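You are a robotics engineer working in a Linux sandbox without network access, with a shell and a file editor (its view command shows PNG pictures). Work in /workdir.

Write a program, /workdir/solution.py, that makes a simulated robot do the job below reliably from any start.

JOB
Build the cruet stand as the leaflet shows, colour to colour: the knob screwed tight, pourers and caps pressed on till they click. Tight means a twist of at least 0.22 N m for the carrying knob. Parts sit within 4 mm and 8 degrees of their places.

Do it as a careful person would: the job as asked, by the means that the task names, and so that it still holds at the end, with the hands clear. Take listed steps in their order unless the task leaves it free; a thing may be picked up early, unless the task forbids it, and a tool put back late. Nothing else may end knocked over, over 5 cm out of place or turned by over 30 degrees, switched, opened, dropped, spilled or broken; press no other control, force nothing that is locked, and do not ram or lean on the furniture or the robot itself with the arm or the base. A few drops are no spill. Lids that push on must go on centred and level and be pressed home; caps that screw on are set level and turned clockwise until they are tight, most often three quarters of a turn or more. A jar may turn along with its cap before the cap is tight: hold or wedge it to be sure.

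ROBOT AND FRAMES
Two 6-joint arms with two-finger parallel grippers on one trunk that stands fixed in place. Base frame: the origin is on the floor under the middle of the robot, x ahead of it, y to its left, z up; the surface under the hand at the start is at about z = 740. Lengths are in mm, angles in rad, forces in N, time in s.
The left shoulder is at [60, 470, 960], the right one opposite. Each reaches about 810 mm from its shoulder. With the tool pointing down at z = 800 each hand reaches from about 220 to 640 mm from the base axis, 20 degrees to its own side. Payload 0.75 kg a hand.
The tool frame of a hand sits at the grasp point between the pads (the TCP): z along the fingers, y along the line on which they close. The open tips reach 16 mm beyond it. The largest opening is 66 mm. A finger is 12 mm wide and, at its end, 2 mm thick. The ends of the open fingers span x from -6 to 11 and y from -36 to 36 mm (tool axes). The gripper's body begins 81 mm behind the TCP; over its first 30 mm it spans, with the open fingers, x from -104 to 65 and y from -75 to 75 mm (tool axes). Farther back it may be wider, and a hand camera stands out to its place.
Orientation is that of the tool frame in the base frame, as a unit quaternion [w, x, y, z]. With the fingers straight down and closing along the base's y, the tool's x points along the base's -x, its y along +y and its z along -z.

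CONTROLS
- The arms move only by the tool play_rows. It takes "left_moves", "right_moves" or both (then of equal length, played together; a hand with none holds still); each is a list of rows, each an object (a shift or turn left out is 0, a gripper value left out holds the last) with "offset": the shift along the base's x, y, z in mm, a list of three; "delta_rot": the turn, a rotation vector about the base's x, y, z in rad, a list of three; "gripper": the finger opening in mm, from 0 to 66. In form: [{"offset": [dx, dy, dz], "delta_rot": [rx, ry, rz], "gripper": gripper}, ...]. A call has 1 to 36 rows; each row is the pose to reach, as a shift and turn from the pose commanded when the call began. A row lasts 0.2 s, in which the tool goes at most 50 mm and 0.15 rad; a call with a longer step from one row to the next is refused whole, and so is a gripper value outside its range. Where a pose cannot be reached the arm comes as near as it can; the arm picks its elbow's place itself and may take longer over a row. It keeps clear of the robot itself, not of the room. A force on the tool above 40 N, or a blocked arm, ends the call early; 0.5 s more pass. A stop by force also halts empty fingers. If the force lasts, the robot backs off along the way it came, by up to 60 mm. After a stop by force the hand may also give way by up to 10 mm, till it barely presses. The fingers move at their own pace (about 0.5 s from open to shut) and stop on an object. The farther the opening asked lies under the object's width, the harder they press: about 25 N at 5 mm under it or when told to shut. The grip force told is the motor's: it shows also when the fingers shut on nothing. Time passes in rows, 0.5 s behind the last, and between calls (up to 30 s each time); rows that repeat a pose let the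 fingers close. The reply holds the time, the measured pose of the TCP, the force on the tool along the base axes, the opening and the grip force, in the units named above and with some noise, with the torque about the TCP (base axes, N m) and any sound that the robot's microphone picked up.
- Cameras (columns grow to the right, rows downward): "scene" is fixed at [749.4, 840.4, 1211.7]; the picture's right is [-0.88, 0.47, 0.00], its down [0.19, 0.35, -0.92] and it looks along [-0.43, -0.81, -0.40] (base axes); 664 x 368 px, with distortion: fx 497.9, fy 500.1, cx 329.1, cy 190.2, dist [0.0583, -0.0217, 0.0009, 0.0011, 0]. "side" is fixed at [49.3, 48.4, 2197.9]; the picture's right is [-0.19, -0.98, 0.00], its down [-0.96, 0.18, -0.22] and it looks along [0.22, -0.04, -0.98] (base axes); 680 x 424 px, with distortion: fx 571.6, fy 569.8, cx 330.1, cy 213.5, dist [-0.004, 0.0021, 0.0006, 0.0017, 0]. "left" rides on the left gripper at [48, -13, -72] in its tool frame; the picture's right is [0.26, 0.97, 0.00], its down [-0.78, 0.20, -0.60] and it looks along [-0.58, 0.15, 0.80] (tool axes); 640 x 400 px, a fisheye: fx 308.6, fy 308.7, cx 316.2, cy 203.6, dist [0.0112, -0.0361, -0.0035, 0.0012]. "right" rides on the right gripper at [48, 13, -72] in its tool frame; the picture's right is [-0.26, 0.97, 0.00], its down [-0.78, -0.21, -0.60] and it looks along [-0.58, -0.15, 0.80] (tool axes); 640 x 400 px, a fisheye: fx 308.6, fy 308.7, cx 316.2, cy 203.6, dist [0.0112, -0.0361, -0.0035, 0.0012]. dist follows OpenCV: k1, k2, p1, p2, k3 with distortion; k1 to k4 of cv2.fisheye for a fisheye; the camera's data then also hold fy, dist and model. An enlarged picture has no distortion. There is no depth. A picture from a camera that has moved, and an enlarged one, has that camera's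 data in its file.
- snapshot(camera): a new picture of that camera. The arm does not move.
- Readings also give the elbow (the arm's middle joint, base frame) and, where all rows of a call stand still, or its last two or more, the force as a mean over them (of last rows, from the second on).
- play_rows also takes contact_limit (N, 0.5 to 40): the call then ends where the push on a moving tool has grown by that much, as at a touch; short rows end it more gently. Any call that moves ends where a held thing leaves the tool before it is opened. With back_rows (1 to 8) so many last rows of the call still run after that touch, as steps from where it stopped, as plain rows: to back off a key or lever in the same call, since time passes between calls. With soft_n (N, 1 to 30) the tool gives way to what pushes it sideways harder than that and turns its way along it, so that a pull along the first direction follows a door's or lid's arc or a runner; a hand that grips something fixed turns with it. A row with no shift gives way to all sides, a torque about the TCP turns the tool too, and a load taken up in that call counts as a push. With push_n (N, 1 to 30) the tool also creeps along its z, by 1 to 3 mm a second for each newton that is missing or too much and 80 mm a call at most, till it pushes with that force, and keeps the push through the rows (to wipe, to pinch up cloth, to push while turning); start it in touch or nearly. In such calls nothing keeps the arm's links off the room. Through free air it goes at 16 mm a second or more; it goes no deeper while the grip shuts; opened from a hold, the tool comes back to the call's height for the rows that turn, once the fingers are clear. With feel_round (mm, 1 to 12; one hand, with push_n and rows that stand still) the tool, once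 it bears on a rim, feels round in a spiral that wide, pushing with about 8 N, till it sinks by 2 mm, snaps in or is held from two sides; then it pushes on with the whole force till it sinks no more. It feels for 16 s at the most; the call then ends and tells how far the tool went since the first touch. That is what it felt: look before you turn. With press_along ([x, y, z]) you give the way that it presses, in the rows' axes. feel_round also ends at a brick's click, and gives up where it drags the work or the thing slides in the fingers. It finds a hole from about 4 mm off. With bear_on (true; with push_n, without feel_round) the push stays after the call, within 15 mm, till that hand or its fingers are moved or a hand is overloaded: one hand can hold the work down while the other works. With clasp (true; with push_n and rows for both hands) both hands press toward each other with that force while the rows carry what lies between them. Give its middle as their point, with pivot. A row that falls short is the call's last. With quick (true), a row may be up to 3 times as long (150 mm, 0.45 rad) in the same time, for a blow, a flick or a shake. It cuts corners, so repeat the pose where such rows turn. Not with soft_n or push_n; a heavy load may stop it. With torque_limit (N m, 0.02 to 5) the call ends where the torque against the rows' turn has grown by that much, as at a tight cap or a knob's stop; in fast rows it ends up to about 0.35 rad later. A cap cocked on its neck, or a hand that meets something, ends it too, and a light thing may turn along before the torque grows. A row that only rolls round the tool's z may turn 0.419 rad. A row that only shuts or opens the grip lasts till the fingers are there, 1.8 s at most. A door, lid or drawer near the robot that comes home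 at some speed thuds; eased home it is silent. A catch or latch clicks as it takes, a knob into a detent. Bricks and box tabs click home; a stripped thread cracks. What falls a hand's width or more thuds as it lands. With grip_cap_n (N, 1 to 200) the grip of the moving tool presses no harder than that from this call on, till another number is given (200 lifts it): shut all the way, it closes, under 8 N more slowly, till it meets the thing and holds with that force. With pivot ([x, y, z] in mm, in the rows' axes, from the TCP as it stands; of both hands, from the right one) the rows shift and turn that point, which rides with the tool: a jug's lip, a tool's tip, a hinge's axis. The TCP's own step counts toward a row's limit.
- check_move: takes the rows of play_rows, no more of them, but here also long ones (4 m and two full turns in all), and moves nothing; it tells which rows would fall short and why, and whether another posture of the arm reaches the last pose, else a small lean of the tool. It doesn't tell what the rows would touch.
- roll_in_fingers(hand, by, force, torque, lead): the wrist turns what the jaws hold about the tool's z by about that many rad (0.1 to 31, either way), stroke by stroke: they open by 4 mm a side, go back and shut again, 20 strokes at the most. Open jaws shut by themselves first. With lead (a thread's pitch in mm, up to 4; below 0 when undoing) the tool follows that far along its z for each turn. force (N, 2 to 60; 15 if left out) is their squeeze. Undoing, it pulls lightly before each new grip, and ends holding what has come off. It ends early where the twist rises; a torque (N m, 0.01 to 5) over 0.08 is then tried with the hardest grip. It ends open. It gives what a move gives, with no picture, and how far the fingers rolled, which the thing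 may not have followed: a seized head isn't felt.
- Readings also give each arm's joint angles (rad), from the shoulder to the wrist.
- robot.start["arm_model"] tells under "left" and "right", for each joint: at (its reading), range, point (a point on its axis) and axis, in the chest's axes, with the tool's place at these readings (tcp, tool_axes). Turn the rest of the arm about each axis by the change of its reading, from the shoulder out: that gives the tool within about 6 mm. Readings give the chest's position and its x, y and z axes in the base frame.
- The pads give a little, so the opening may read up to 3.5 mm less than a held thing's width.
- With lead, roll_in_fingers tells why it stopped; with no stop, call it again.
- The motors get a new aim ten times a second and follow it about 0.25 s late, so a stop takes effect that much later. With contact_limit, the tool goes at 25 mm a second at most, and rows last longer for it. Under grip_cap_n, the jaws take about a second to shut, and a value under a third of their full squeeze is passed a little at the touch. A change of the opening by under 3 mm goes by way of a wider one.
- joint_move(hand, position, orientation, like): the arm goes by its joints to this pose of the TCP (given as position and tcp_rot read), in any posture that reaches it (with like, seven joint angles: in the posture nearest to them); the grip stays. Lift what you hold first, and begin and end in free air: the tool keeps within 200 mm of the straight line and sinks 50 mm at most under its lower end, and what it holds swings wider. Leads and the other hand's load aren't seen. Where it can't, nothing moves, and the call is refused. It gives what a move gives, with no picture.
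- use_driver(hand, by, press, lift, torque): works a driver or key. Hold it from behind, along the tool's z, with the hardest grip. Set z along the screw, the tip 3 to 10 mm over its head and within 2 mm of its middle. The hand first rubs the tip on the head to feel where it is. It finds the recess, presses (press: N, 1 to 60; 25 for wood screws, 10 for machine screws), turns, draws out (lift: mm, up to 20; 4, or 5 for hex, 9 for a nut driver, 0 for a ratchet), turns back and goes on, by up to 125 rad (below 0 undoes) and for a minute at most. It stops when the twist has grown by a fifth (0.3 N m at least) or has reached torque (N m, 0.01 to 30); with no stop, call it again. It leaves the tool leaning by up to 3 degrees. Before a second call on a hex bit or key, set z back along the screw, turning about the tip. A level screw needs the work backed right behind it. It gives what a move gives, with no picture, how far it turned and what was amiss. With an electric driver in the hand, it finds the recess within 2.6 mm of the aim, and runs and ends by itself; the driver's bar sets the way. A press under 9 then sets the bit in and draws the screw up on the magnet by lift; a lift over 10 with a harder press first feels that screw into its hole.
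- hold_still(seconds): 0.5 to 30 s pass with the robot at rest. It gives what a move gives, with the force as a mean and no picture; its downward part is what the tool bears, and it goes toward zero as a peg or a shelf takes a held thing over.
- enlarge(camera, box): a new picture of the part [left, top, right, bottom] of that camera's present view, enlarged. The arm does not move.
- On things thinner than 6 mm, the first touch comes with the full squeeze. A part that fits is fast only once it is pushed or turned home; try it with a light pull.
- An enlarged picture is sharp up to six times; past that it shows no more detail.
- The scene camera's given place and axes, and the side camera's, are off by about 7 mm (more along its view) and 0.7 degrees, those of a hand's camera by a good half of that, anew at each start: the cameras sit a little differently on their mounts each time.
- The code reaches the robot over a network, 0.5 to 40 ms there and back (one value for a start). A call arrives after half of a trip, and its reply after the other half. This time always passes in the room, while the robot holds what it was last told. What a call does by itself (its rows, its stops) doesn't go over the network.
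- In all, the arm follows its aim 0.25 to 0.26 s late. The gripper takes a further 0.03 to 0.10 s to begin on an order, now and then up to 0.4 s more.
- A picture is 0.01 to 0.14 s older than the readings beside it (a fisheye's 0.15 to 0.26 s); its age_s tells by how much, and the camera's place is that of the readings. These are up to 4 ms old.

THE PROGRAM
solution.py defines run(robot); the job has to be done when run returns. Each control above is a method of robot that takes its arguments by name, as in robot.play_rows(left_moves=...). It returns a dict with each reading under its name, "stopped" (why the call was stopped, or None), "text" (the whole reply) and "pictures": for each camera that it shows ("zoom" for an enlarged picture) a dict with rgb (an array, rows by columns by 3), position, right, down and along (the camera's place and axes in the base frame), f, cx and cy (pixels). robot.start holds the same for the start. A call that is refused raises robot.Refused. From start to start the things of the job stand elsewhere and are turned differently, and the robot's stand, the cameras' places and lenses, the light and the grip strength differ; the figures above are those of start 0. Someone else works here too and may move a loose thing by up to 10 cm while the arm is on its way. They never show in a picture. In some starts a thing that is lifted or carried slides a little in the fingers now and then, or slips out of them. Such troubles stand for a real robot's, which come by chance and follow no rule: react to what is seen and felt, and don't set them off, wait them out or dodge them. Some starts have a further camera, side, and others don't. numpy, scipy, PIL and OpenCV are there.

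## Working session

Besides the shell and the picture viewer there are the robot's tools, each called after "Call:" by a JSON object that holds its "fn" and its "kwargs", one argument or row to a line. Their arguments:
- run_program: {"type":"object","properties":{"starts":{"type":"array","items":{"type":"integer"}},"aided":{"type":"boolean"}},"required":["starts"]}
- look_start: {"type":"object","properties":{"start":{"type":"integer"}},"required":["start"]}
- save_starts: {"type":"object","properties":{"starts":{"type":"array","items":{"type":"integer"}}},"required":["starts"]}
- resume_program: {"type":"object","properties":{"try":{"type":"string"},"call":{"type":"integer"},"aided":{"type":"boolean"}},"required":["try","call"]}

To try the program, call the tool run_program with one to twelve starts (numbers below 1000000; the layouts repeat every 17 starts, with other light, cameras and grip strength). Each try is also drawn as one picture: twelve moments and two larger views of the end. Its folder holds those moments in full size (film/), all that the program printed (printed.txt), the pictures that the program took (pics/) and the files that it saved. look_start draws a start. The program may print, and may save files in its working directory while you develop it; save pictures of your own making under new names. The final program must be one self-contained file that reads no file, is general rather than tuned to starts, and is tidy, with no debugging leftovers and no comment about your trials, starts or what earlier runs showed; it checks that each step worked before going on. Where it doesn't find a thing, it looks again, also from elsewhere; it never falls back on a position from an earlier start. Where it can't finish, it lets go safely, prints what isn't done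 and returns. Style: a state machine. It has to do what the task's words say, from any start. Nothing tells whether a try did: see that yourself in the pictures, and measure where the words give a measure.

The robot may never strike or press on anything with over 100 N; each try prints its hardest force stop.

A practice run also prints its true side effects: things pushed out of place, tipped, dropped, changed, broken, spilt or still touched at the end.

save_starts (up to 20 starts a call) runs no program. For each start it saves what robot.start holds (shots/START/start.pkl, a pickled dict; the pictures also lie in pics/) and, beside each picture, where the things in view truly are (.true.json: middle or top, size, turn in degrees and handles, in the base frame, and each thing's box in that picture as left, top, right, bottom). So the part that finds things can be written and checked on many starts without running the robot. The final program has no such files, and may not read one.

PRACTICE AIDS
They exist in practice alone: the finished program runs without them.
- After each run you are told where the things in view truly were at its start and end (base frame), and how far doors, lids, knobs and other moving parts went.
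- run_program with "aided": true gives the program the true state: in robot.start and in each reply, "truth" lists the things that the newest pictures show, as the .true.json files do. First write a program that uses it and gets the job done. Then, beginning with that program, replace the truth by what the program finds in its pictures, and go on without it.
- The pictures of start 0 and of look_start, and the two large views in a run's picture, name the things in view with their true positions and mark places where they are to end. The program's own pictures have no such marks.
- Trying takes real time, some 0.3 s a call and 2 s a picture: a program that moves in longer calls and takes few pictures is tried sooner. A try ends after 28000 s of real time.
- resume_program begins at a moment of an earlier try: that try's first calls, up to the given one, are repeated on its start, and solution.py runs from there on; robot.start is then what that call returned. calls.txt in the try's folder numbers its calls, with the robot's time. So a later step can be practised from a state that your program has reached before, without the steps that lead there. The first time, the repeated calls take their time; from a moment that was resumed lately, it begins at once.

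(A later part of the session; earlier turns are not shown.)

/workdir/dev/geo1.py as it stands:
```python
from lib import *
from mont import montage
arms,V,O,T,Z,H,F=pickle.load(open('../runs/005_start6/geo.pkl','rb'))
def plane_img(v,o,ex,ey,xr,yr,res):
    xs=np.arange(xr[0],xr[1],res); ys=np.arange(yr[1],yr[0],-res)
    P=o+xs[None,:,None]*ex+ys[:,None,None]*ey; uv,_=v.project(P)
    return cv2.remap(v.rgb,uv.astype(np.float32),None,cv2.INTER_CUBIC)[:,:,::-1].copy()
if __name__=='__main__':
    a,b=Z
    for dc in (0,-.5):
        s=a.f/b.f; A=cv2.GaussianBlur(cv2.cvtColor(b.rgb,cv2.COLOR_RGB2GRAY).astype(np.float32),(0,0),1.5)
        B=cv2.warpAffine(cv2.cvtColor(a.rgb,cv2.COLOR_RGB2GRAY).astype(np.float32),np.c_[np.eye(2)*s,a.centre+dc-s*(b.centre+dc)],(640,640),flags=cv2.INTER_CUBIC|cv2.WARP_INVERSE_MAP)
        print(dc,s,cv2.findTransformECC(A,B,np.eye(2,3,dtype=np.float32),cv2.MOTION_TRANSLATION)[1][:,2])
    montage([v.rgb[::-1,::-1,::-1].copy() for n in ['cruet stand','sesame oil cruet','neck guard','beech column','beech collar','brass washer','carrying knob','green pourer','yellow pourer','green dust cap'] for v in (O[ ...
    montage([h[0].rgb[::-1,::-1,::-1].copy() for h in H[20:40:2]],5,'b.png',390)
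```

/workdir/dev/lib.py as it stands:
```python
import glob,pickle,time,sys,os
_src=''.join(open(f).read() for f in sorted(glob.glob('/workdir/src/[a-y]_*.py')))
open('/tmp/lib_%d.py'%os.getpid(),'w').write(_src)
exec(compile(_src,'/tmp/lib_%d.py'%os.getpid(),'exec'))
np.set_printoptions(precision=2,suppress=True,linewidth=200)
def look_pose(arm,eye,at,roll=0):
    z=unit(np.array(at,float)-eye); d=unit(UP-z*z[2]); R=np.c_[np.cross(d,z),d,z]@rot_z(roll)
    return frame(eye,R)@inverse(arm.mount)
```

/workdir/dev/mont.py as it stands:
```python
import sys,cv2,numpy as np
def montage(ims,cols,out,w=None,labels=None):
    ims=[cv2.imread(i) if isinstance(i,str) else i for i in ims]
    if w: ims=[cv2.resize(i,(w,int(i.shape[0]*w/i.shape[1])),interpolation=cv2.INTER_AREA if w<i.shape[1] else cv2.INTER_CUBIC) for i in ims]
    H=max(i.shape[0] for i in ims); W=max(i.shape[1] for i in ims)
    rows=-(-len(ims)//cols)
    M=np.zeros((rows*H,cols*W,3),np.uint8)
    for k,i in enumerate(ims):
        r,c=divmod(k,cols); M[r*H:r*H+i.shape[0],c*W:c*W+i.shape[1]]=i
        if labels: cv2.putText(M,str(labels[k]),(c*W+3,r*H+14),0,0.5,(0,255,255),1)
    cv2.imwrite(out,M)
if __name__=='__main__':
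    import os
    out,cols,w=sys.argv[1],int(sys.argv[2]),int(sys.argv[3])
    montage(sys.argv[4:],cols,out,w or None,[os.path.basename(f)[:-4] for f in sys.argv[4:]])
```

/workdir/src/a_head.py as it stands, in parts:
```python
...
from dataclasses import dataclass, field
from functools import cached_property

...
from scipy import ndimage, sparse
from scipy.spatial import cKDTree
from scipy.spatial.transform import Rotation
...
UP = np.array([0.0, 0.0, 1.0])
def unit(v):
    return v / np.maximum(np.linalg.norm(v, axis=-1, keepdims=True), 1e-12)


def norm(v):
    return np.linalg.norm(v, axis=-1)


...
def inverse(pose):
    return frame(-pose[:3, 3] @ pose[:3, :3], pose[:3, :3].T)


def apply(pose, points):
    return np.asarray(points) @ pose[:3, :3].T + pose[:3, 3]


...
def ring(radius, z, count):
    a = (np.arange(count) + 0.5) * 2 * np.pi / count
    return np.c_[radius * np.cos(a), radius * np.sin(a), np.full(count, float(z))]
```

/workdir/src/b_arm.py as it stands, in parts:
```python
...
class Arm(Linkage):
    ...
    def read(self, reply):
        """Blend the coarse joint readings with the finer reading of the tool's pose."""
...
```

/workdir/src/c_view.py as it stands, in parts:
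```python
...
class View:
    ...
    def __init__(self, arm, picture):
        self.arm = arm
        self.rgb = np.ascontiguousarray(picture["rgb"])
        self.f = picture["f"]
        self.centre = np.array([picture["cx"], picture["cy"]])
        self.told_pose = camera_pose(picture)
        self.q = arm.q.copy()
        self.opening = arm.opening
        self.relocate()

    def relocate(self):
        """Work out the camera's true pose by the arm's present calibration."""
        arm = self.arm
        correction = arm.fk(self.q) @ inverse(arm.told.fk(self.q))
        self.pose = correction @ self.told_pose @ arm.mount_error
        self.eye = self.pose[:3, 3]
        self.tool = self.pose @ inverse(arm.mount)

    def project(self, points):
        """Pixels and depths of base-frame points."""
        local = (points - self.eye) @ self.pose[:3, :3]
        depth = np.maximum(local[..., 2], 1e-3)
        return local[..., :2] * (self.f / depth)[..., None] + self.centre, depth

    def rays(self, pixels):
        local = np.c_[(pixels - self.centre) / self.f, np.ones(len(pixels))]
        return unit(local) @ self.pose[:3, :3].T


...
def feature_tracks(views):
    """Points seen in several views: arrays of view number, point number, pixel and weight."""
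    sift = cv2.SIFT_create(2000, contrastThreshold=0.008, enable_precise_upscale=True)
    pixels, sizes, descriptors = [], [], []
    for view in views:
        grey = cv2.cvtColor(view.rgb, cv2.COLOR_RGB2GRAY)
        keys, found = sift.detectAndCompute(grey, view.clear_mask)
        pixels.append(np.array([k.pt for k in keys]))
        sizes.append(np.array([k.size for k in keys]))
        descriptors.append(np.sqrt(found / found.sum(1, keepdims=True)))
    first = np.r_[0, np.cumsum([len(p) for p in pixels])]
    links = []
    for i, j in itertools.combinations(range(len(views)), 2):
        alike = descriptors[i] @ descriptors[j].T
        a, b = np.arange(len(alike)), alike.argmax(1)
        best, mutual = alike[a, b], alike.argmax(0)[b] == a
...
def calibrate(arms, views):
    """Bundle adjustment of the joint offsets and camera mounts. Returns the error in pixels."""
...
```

View /workdir/dev/a.png

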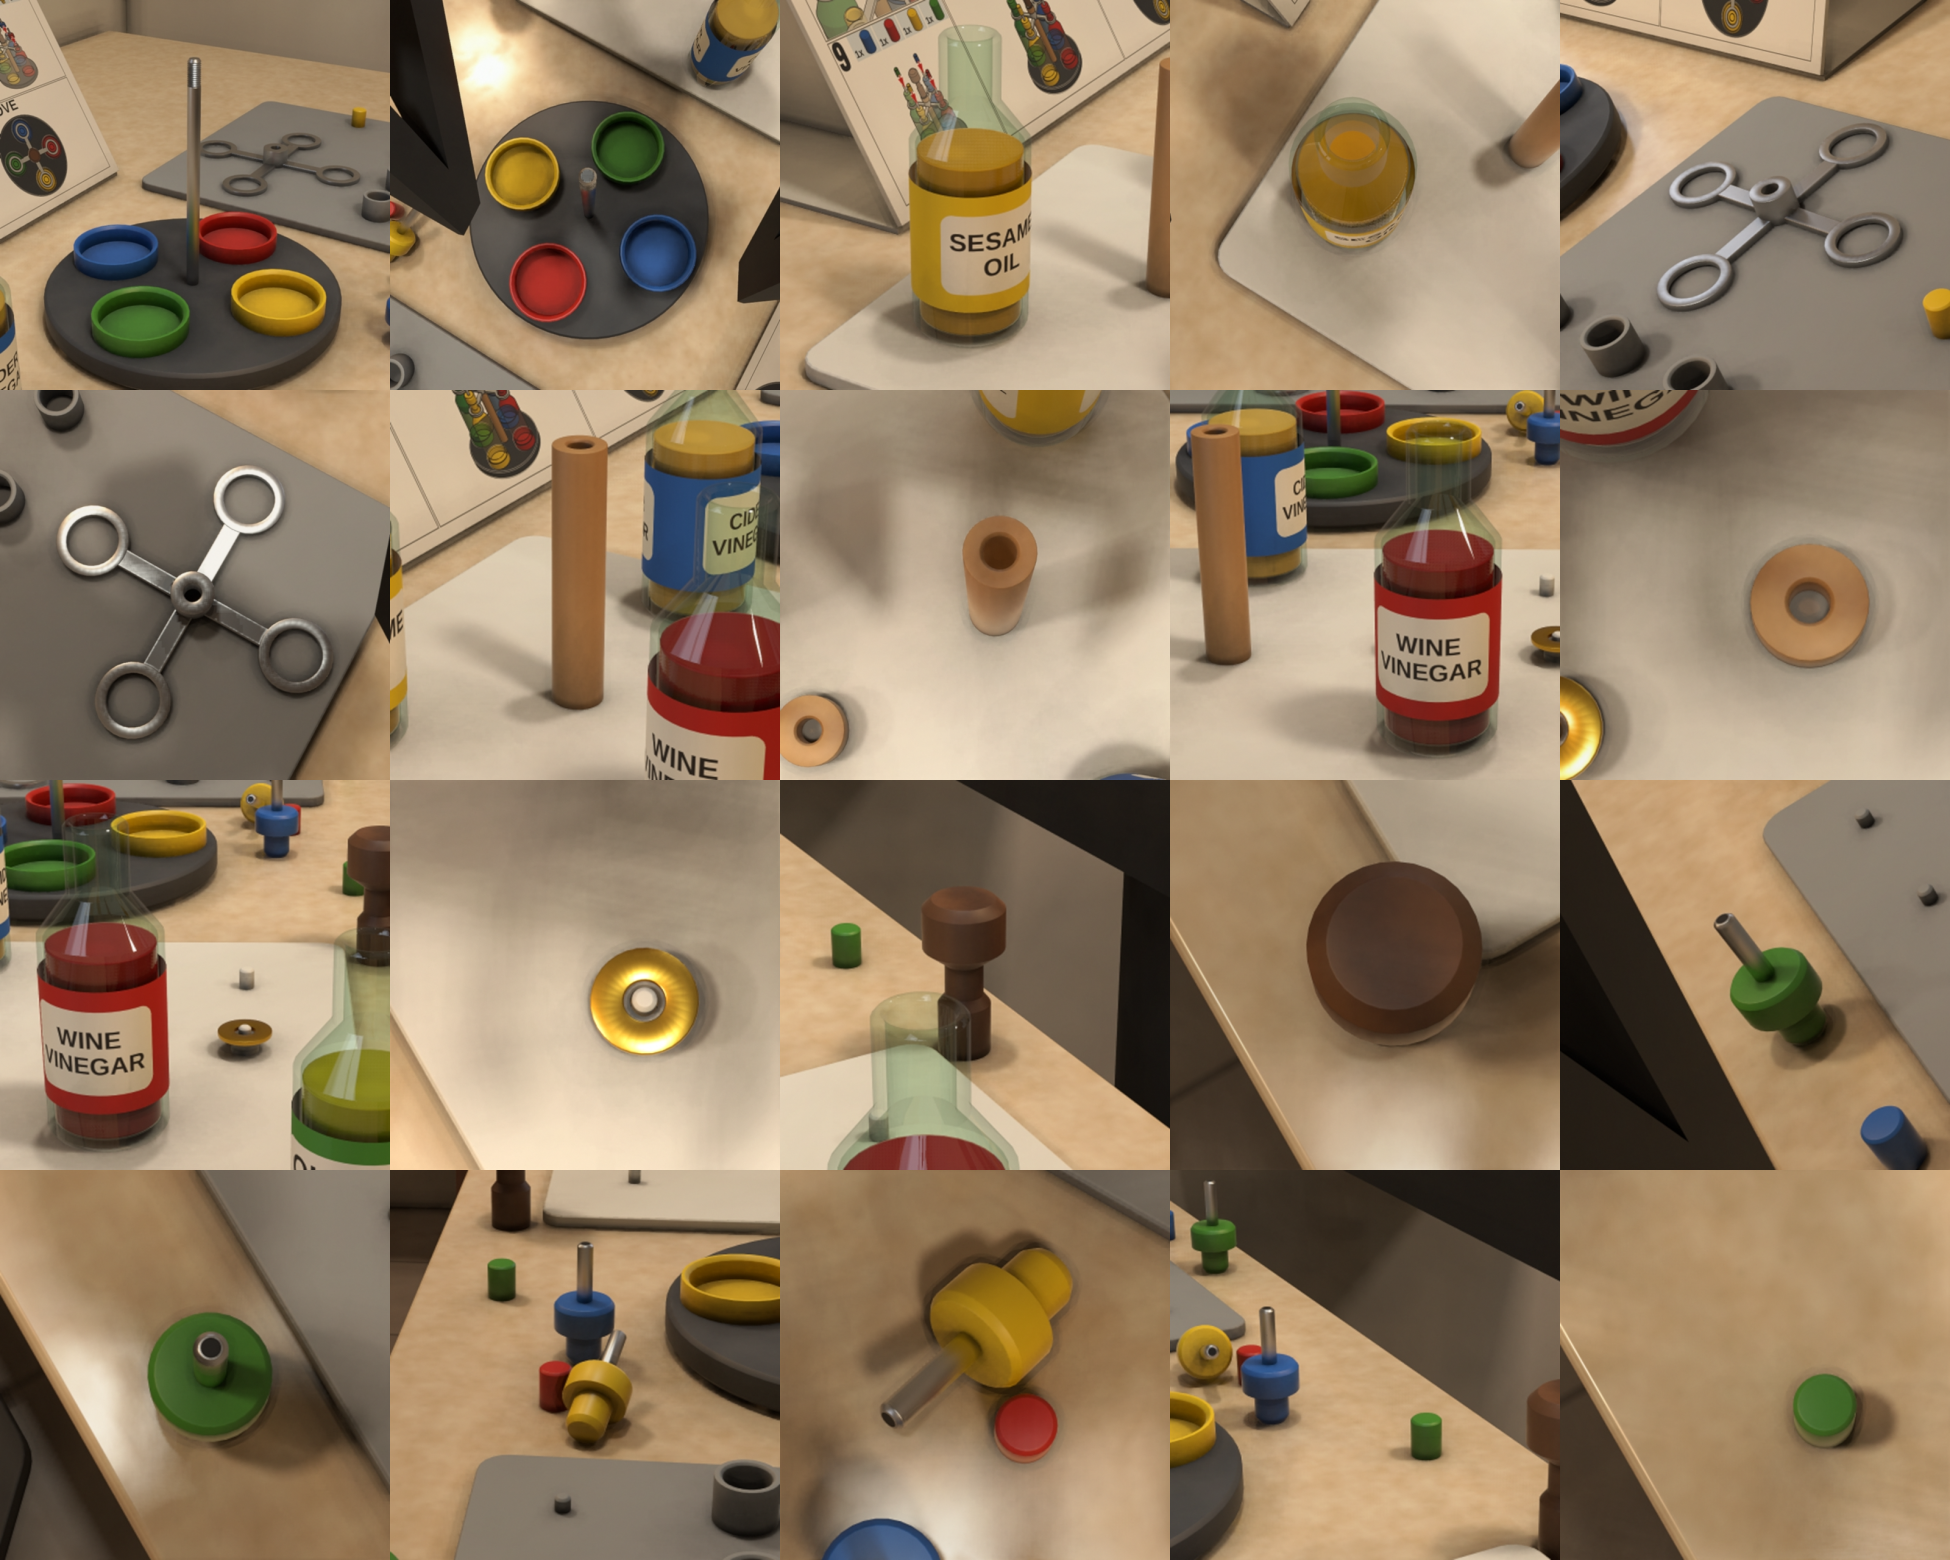

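View /workdir/dev/b.png

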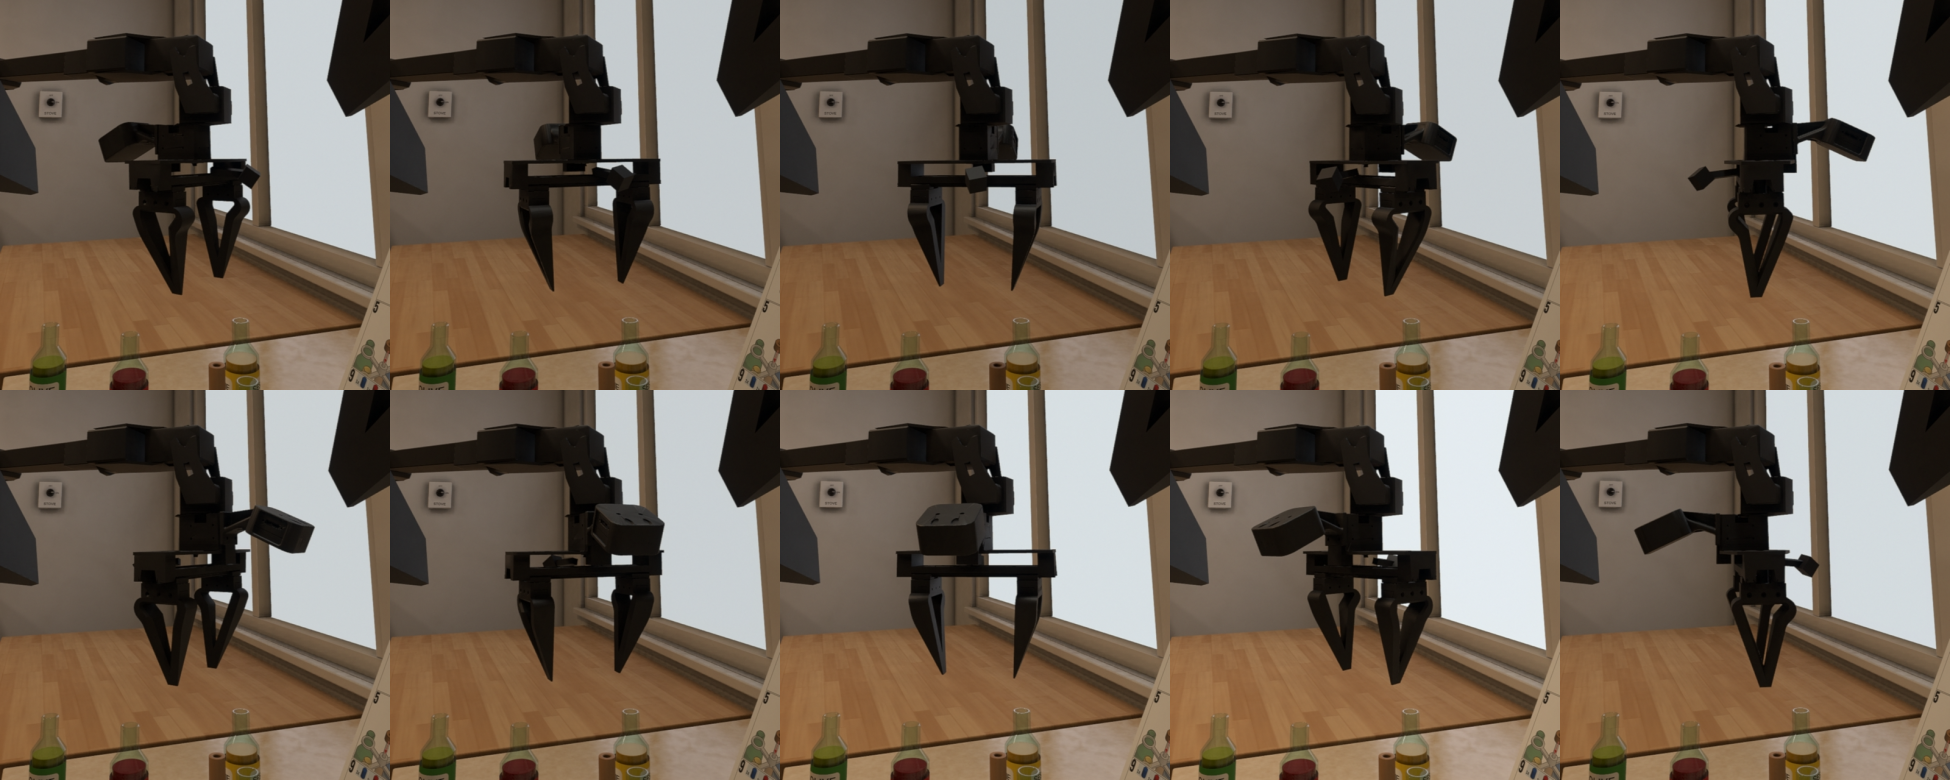

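```bash
cd /workdir/dev && sed -i 's/self.centre = np.array(\[picture\["cx"\], picture\["cy"\]\])/self.centre = np.array([picture["cx"], picture["cy"]]) - 0.5/' ../src/c_view.py && cat > geo2.py <<'E'
from geo1 import *
r=1.25
xs=np.arange(-120,80,r); ys=np.arange(-85,85,r); zs=np.arange(-235,25,r)
G=np.stack(np.meshgrid(xs,ys,zs,indexing='ij'),-1).astype(np.float32); out=np.zeros(G.shape[:3],np.uint8)
for v,bg,tool,ch in H:
    g=v.rgb.astype(np.float32).mean(2); b=bg.rgb.astype(np.float32).mean(2)
    free=((g>55)&(g>0.55*cv2.dilate(b,np.ones((3,3))))).astype(np.uint8)
    uv,_=v.project(apply(tool,G.reshape(len(xs)*len(ys),-1,3))); out+=cv2.remap(free,(uv-.5).astype(np.float32),None,cv2.INTER_NEAREST).reshape(out.shape)
S=out<3
def show(M,a0,b0):
    im=cv2.cvtColor(cv2.resize((255-np.where(M>0,60+np.minimum(M*4,190),0)).astype(np.uint8).T,None,fx=4,fy=4,interpolation=0),cv2.COLOR_GRAY2BGR)
    for a in range(-240,100,10):
        x=int(((a-a0)/r+.5)*4); y=int(((a-b0)/r+.5)*4); c=(0,0,255) if a%50==0 else (255,190,120)
        cv2.line(im,(x,0),(x,2000),c); cv2.line(im,(0,y),(2000,y),c)
        if a%20==0: cv2.putText(im,str(a),(x-12,im.shape[0]-3),0,.4,(0,0,0)); cv2.putText(im,str(a),(0,y-2),0,.4,(0,0,0))
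    return im
cv2.imwrite('a.png',np.hstack([show(S.sum(1),xs[0],zs[0]),show(S.sum(0),ys[0],zs[0])]))
for z in (17,16,15,14,12,8,0,-10,-20,-30,-40,-50,-55,-60,-70):
    s=S[:,:,np.argmin(abs(zs-z))]; o=''
    for sg in(1,-1):
        i,j=np.nonzero(s&(ys*sg>25))
        if len(i): o+=f' x {xs[i].min()} {xs[i].max()} y {ys[j].min()} {ys[j].max()} |'
    print(z,o)
ims=[]
for n,k,xr,zr,res in [('cruet stand',0,100,(-5,175),.25),('sesame oil cruet',0,30,(-5,139),.2),('carrying knob',1,22,(-2,70),.1),('green pourer',0,18,(-2,70),.1),('green dust cap',1,12,(-2,70),.1)]:
    v=O[n][k]; v.centre=v.centre-.5; t=T[n]; o=np.array(t['centre'][:2]+[t['foot_top_z'][0]]); ex=unit(np.cross(o-v.eye,UP)); print(n,np.degrees(np.arcsin(unit(v.eye-o)[2])))
    im=plane_img(v,o,ex,UP,(-xr,xr),zr,res)
    for z in range(0,int(zr[1]),10):
        y=int((zr[1]-z)/res); cv2.line(im,(0,y),(25,y),(0,255,255)); cv2.putText(im,str(z),(0,y-2),0,.4,(0,255,255))
    ims.append(im[:720])
cv2.imwrite('b.png',np.hstack(ims))
E
python3 geo2.py
```

```text
17 
16 
15 
14  x -1.25 7.5 y 33.75 33.75 | x -1.25 7.5 y -35.0 -33.75 |
12  x -1.25 7.5 y 33.75 35.0 | x -1.25 8.75 y -36.25 -33.75 |
8  x -3.75 10.0 y 33.75 37.5 | x -3.75 8.75 y -37.5 -33.75 |
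0  x -6.25 11.25 y 35.0 41.25 | x -6.25 11.25 y -41.25 -35.0 |
-10  x -11.25 13.75 y 35.0 46.25 | x -11.25 13.75 y -46.25 -35.0 |
-20  x -15.0 16.25 y 36.25 50.0 | x -15.0 15.0 y -51.25 -36.25 |
-30  x -18.75 18.75 y 36.25 55.0 | x -18.75 17.5 y -55.0 -37.5 |
-40  x -22.5 22.5 y 37.5 57.5 | x -22.5 22.5 y -58.75 -38.75 |
-50  x -25.0 27.5 y 37.5 58.75 | x -26.25 26.25 y -60.0 -40.0 |
-55  x -26.25 27.5 y 40.0 60.0 | x -26.25 26.25 y -60.0 -40.0 |
-60  x -23.75 23.75 y 38.75 60.0 | x -22.5 22.5 y -61.25 -38.75 |
-70  x -22.5 21.25 y 38.75 63.75 | x -21.25 21.25 y -63.75 -38.75 |
cruet stand 33.50763749840969
sesame oil cruet 31.303526308717103
carrying knob 27.83408942546323
green pourer 39.05432278378996
green dust cap 25.663406497632632
```

View /workdir/dev/a.png

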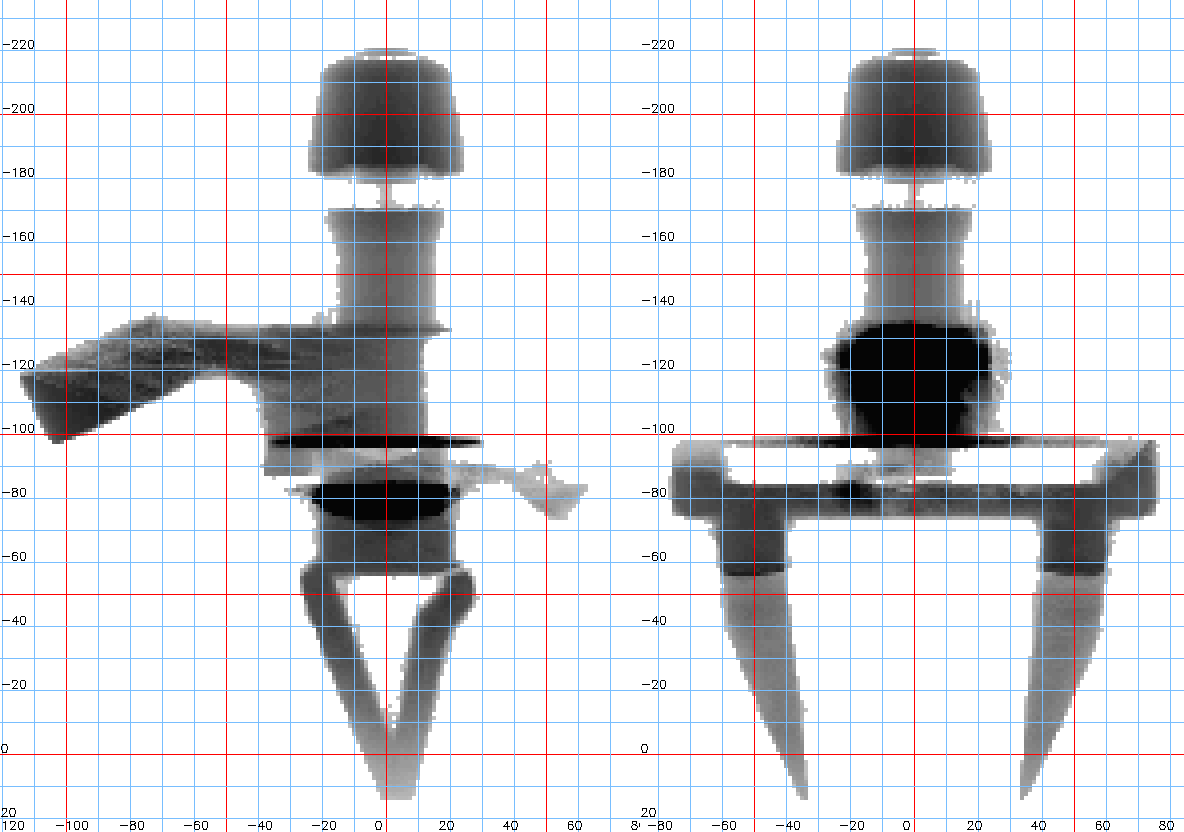

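View /workdir/dev/b.png

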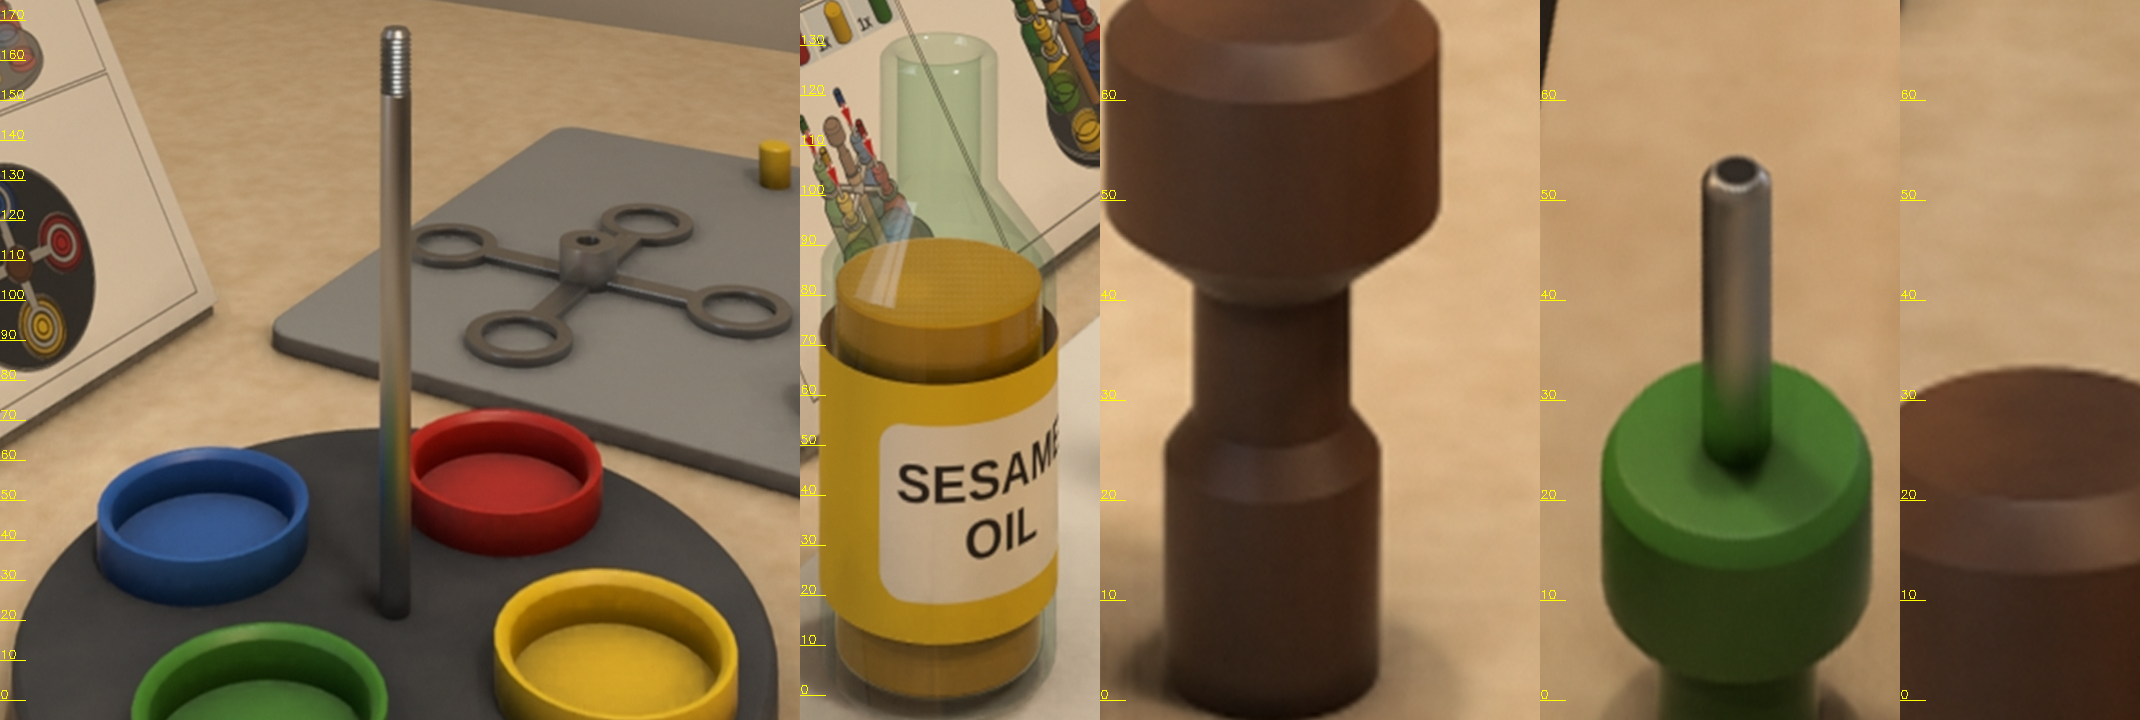

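```bash
cd /workdir/src
cat > b_shapes.py <<'E'
# --------------------------------------------------------------------------- solids

FAR = 45.0  # distances beyond this do not matter
CREASE = 0.35  # weight of an inner edge, beside 1 for an outline


class Lathe:
    """A turned solid. Its profile of (radius, height) runs out along the foot, up and back in."""

    GRID = 0.5

    def __init__(self, profile, colour, at=(0, 0), weight=1.0):
        self.colour, self.weight = colour, weight
        self.at = np.r_[at, 0.0]
        self.starts = np.array(profile, float)
        self.steps = np.roll(self.starts, -1, 0) - self.starts
        self.normals = unit(self.steps[:, ::-1] * [1, -1])
        (_, foot), (radius, top) = self.starts.min(0), self.starts.max(0)
        self.low, self.high = self.at + [-radius, -radius, foot], self.at + [radius, radius, top]
        self.real = self.starts[:, 0] + self.steps[:, 0] / 2 > 0

    @cached_property
    def depth_table(self):
        corners = (self.starts + [FAR, FAR - self.low[2]]) / self.GRID
        inside = np.zeros((corners.max(0)[::-1] + FAR / self.GRID).astype(int), np.uint8)
        cv2.fillPoly(inside, [np.round(corners).astype(np.int32)], 1)
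        table = ndimage.distance_transform_edt(1 - inside) - ndimage.distance_transform_edt(inside)
        return table[:, int(FAR / self.GRID):] * self.GRID

    def distance(self, points):
        table = self.depth_table
        column = np.hypot(points[:, 0] - self.at[0], points[:, 1] - self.at[1]) / self.GRID + 0.5
        row = (points[:, 2] - self.low[2] + FAR) / self.GRID + 0.5
        return table[np.clip(row.astype(int), 0, len(table) - 1),
                     np.minimum(column.astype(int), table.shape[1] - 1)]

    def hides(self, points, eye):
        """Which of the points have this solid between them and the eye."""
        p, d = (points - self.at)[:, None], unit(eye - points)[:, None]
        across, along = self.normals.T
        level = (self.normals * self.starts).sum(1) - along * p[..., 2]
        a = across**2 * (d[..., :2] ** 2).sum(-1) - (along * d[..., 2]) ** 2 + 1e-12
        b = across**2 * (d[..., :2] * p[..., :2]).sum(-1) + level * along * d[..., 2]
        c = across**2 * (p[..., :2] ** 2).sum(-1) - level**2
        root = np.sqrt(np.maximum(b * b - a * c, 0))
        t = np.stack([-b - root, -b + root]) / a
        hit = p + t[..., None] * d
        hit = np.stack([np.hypot(hit[..., 0], hit[..., 1]), hit[..., 2]], -1) - self.starts
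        share = (hit * self.steps).sum(-1) / (self.steps**2).sum(-1)
        on_face = (abs((hit * self.normals).sum(-1)) < 1e-3) & (share >= 0) & (share <= 1)
        return (on_face & self.real & (t > 0.8) & (t < norm(eye - points)[:, None])).any((0, 2))

    def edges(self, eye, spacing):
        """Points of the rims and limbs that face the eye: place, tangent, outward way, weight."""
        eye = eye - self.at
        counts = np.where(self.starts[:, 0] > 0, 8 + 2 * np.pi * self.starts[:, 0] // spacing, 0)
        k = np.repeat(np.arange(len(counts)), counts.astype(int))
        turn = np.concatenate([np.arange(n) * 2 * np.pi / max(n, 1) for n in counts])
        sight = np.c_[eye[0] * np.cos(turn) + eye[1] * np.sin(turn), np.full(len(k), eye[2])]
        before, after = [((sight - self.starts[k]) * self.normals[i]).sum(1) > 0 for i in (k - 1, k)]
        convex = (self.normals[k - 1] * self.steps[k]).sum(1) < 0
        rows = [np.c_[turn, self.starts[k], self.normals[k - 1] + self.normals[k],
                      np.where(before & after, CREASE, (before | after) & convex)]]
        reach = ((self.normals * self.starts).sum(1) - self.normals[:, 1] * eye[2]) / (
            self.normals[:, 0] * norm(eye[:2]) + 1e-12)
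        for i in np.flatnonzero(self.real & (abs(reach) < 1)):
            n = int(norm(self.steps[i]) / spacing + 0.5)
            spots = self.starts[i] + self.steps[i] * (np.arange(n)[:, None] + 0.5) / max(n, 1)
            for limb in np.arctan2(eye[1], eye[0]) + np.arccos(reach[i]) * np.array([-1, 1]):
                rows.append(np.c_[np.full(n, limb), spots, np.tile([*self.normals[i], 1], (n, 1))])
        rows = np.vstack(rows)
        turn, radius, height, out, up, weight = rows[rows[:, 5] > 0].T
        spoke = np.c_[np.cos(turn), np.sin(turn), np.zeros(len(turn))]
        return (self.at + spoke * radius[:, None] + UP * height[:, None], np.cross(UP, spoke),
                spoke * out[:, None] + UP * up[:, None], weight)

    def skin(self, spacing):
        spots = [start + step * t for start, step in zip(self.starts, self.steps)
                 for t in np.arange(0, 1, spacing / norm(step))]
        return self.at + np.vstack([ring(r, z, 1 + int(2 * np.pi * r / spacing)) for r, z in spots])


class Block:
    """A convex solid, given by its corners."""

    def __init__(self, corners, colour=None, weight=1.0):
        self.colour, self.weight = colour, weight
        self.corners = np.array(corners, float)
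        self.low, self.high = self.corners.min(0), self.corners.max(0)
        self.hull = ConvexHull(self.corners)
        self.planes = np.unique(self.hull.equations.round(6), axis=0)

    @classmethod
    def box(cls, xs, ys, zs, colour=None, weight=1.0):
        return cls(list(itertools.product(xs, ys, zs)), colour, weight)

    def distance(self, points):
        return (points @ self.planes[:, :3].T + self.planes[:, 3]).max(1)

    def hides(self, points, eye):
        here = points @ self.planes[:, :3].T + self.planes[:, 3]
        rise = (eye - points) @ self.planes[:, :3].T + 1e-9
        enter = np.where(rise < 0, -here / rise, 0).max(1).clip(0)
        leave = np.where(rise > 0, -here / rise, 1).min(1).clip(None, 1)
        return (leave - enter) * norm(eye - points) > 0.5

    def edges(self, eye, spacing):
        faces, rows = self.hull.equations, [np.zeros((0, 10))]
        facing = faces @ np.r_[eye, 1] > 0
        for i, neighbours in enumerate(self.hull.neighbors):
            for corner, j in enumerate(neighbours):
                if i < j and (facing[i] or facing[j]) and faces[i, :3] @ faces[j, :3] < 0.5:
                    a, b = self.corners[np.delete(self.hull.simplices[i], corner)]
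                    n = 1 + int(norm(b - a) / spacing)
                    rest = np.r_[unit(b - a), faces[i, :3] + faces[j, :3],
                                 CREASE if facing[i] and facing[j] else 1]
                    rows.append(np.c_[a + (b - a) * (np.arange(n)[:, None] + 0.5) / n,
                                      np.tile(rest, (n, 1))])
        rows = np.vstack(rows)
        return rows[:, :3], rows[:, 3:6], rows[:, 6:9], rows[:, 9]

    def skin(self, spacing):
        points = [self.corners]
        for face in self.corners[self.hull.simplices]:
            n = 1 + int(2 * norm(face - np.roll(face, 1, 0)).max() / spacing)
            i, j = np.triu_indices(n + 1)
            points.append(np.c_[i, j - i, n - j] @ face / n)
        points = np.vstack(points)
        keep = np.unique(np.floor(points / spacing), axis=0, return_index=True)[1]
        return np.vstack([self.corners, points[keep]])


@dataclass(eq=False)
class Body:
    """Solids that move as one."""

    pieces: list
    pose: np.ndarray = None

    @cached_property
    def bounds(self):
        return (np.min([p.low for p in self.pieces], 0), np.max([p.high for p in self.pieces], 0))

    @cached_property
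    def radius(self):
        return norm(self.bounds[1] - self.bounds[0]) / 2

    @cached_property
    def skin(self):
        return np.vstack([piece.skin(5.0) for piece in self.pieces])

    @property
    def height(self):
        return self.bounds[1][2]

    @property
    def foot(self):
        return self.pose[:3, 3]

    @property
    def axis(self):
        return self.pose[:3, 2]

    @property
    def middle(self):
        return apply(self.pose, (self.bounds[0] + self.bounds[1]) / 2)

    def gap(self, points, limit=FAR):
        """The distance of the nearest of these points, or the limit if that is less."""
        local = (points - self.foot) @ self.pose[:3, :3]
        local = local[((local > self.bounds[0] - limit) & (local < self.bounds[1] + limit)).all(1)]
        if not len(local):
            return limit
        return min(limit, *(piece.distance(local).min() for piece in self.pieces))

    def hides(self, points, eye):
        hidden = np.zeros(len(points), bool)
        if not (norm(np.cross(self.middle - eye, unit(points - eye))) < self.radius).any():
            return hidden
        points, eye = apply(inverse(self.pose), points), apply(inverse(self.pose), eye)
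        sight = unit(points - eye)
        for piece in self.pieces:
            toward = (piece.low + piece.high) / 2 - eye
            near = toward @ toward - (sight @ toward) ** 2 < norm(piece.high - piece.low) ** 2 / 4
            if piece.colour != "glass" and near.any():
                hidden[near] |= piece.hides(points[near], eye)
        return hidden


# Sections of a finger: z, least and most x, and its two faces measured from the pad.
FINGER = [(15.5, -2.5, 9, 0, 2), (0, -7, 12, 1, 9), (-30, -19.5, 19.5, 3, 23),
          (-52, -27, 28.5, 4.5, 27.5), (-75, -23, 23, 5, 31)]
PAD = np.array([3.0, 0.0, 6.0])  # middle of the pads, in the tool frame


@lru_cache(maxsize=None)
def finger_blocks(opening):
    return [Block([(x, side * (opening / 2 + y), z) for z, *row in FINGER
                   for x in row[:2] for y in row[2:]]) for side in (-1, 1)]


@lru_cache(maxsize=None)
def palm_blocks(side):
    """The rail, the motor, the bracket, the wrist and, last, the camera."""
    bracket = [(-104, -96), (-116, -119), (-75, -139), (-38, -136), (-38, -120)]
    return [Block.box((-30, 26), (-77, 77), (-100, -73)),
            Block.box((-42, 20), (-28, 28), (-137, -85)),
            Block([(x, y, z) for x, z in bracket for y in (-28, 28)]),
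            Block(np.vstack([ring(42, -137, 8), ring(42, -228, 8)])),
            Block.box((26, 65), (-25 * side, -2 * side), (-93, -69))]


@lru_cache(maxsize=None)
def hand_skin(side, opening):
    tips = [block.skin(3.0) for block in finger_blocks(0)]
    fingers = np.vstack([np.vstack([tip[tip[:, 2] > -12], block.skin(6.0)]) + [0, s * opening / 2, 0]
                         for s, tip, block in zip((-1, 1), tips, finger_blocks(0))])
    return np.vstack([fingers] + [block.skin(11.0) for block in palm_blocks(side)])


def hand_body(arm, tool, opening):
    """The hand as something that blocks a view."""
    return Body(finger_blocks(round(opening)) + palm_blocks(arm.side)[:-1], tool)


E
sed -i 's/from functools import cached_property/from functools import cached_property, lru_cache/; s/from scipy.spatial import cKDTree/from scipy.spatial import ConvexHull, cKDTree/' a_head.py
python3 - <<'E'
s=open('c_view.py').read()
s=s.replace('''    def rays(self, pixels):''','''    @cached_property
    def clear_mask(self):
        """The pixels that the camera's own fingers leave free."""
        mask = np.ones(self.rgb.shape[:2], np.uint8)
        for finger in finger_blocks(round(self.opening)):
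            pixels = self.project(apply(self.tool, finger.corners[finger.corners[:, 2] > -60]))[0]
            cv2.fillConvexPoly(mask, cv2.convexHull(pixels.clip(-9000, 9000).astype(np.int32)), 0)
        return cv2.erode(mask, np.ones((11, 11)))

    def rays(self, pixels):''').replace('''        self.tool = self.pose @ inverse(arm.mount)
''','''        self.tool = self.pose @ inverse(arm.mount)
        self.__dict__.pop("clear_mask", None)
''').replace('''        keys, found = sift.detectAndCompute(grey, view.clear_mask)
''','''        lit = cv2.erode((grey > 0.45 * np.percentile(grey, 80)).astype(np.uint8), np.ones((15, 15)))
        keys, found = sift.detectAndCompute(grey, lit | cv2.erode(view.clear_mask, np.ones((90, 90))))
''')
open('c_view.py','w').write(s)
E
cd ../dev && cat > t1.py <<'E'
from geo1 import *
for v in V: v.centre=v.centre-.5; v.relocate()
print(calibrate(arms,V)); X=calibrate.dbg[0]
m=(X[:,0]>620)&(X[:,0]<950)&(X[:,2]>760)&(abs(X[:,1])<400); P=X[m]
for tol in (50,20,5,2):
    c=P.mean(0); n=np.linalg.svd(P-c)[2][2]; P=P[abs((P-c)@n)<tol]
print(len(P),c,n,P.min(0),P.max(0), len(hand_skin(1,66)))
xs=np.arange(900,0,-1.); ys=np.arange(750,-750,-1.)
G=np.stack(np.broadcast_arrays(xs[:,None],ys[None],748.),-1); S=[]
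for v in V:
    uv=v.project(G)[0].astype(np.float32); im=cv2.remap(v.rgb,uv,None,1).astype(np.float16); im[cv2.remap(v.clear_mask,uv,None,0)==0]=np.nan; S.append(im)
S=np.sort(np.array(S),0); n=(~np.isnan(S)).sum(0); M=np.nan_to_num(np.take_along_axis(S,(n//2)[None].clip(0,len(S)-1),0)[0]).astype(np.uint8)[:,:,::-1].copy()
for x in range(100,900,100): cv2.putText(M,'- '+str(x),(0,904-x),0,.4,(0,0,255))
for y in range(-700,750,100): cv2.putText(M,'|'+str(y),(750-y,12),0,.4,(0,0,255))
cv2.imwrite('a.png',M)
pickle.dump((arms,V,O,T,Z,[],F),open('geo6.pkl','wb'))
E
python3 t1.py
```

```text
0.20095424554173688
571 [723.23  89.5  863.15] [-0.87  0.01  0.5 ] [ 662.73 -122.85  761.33] [ 804.48  282.49 1007.47] 2024
```

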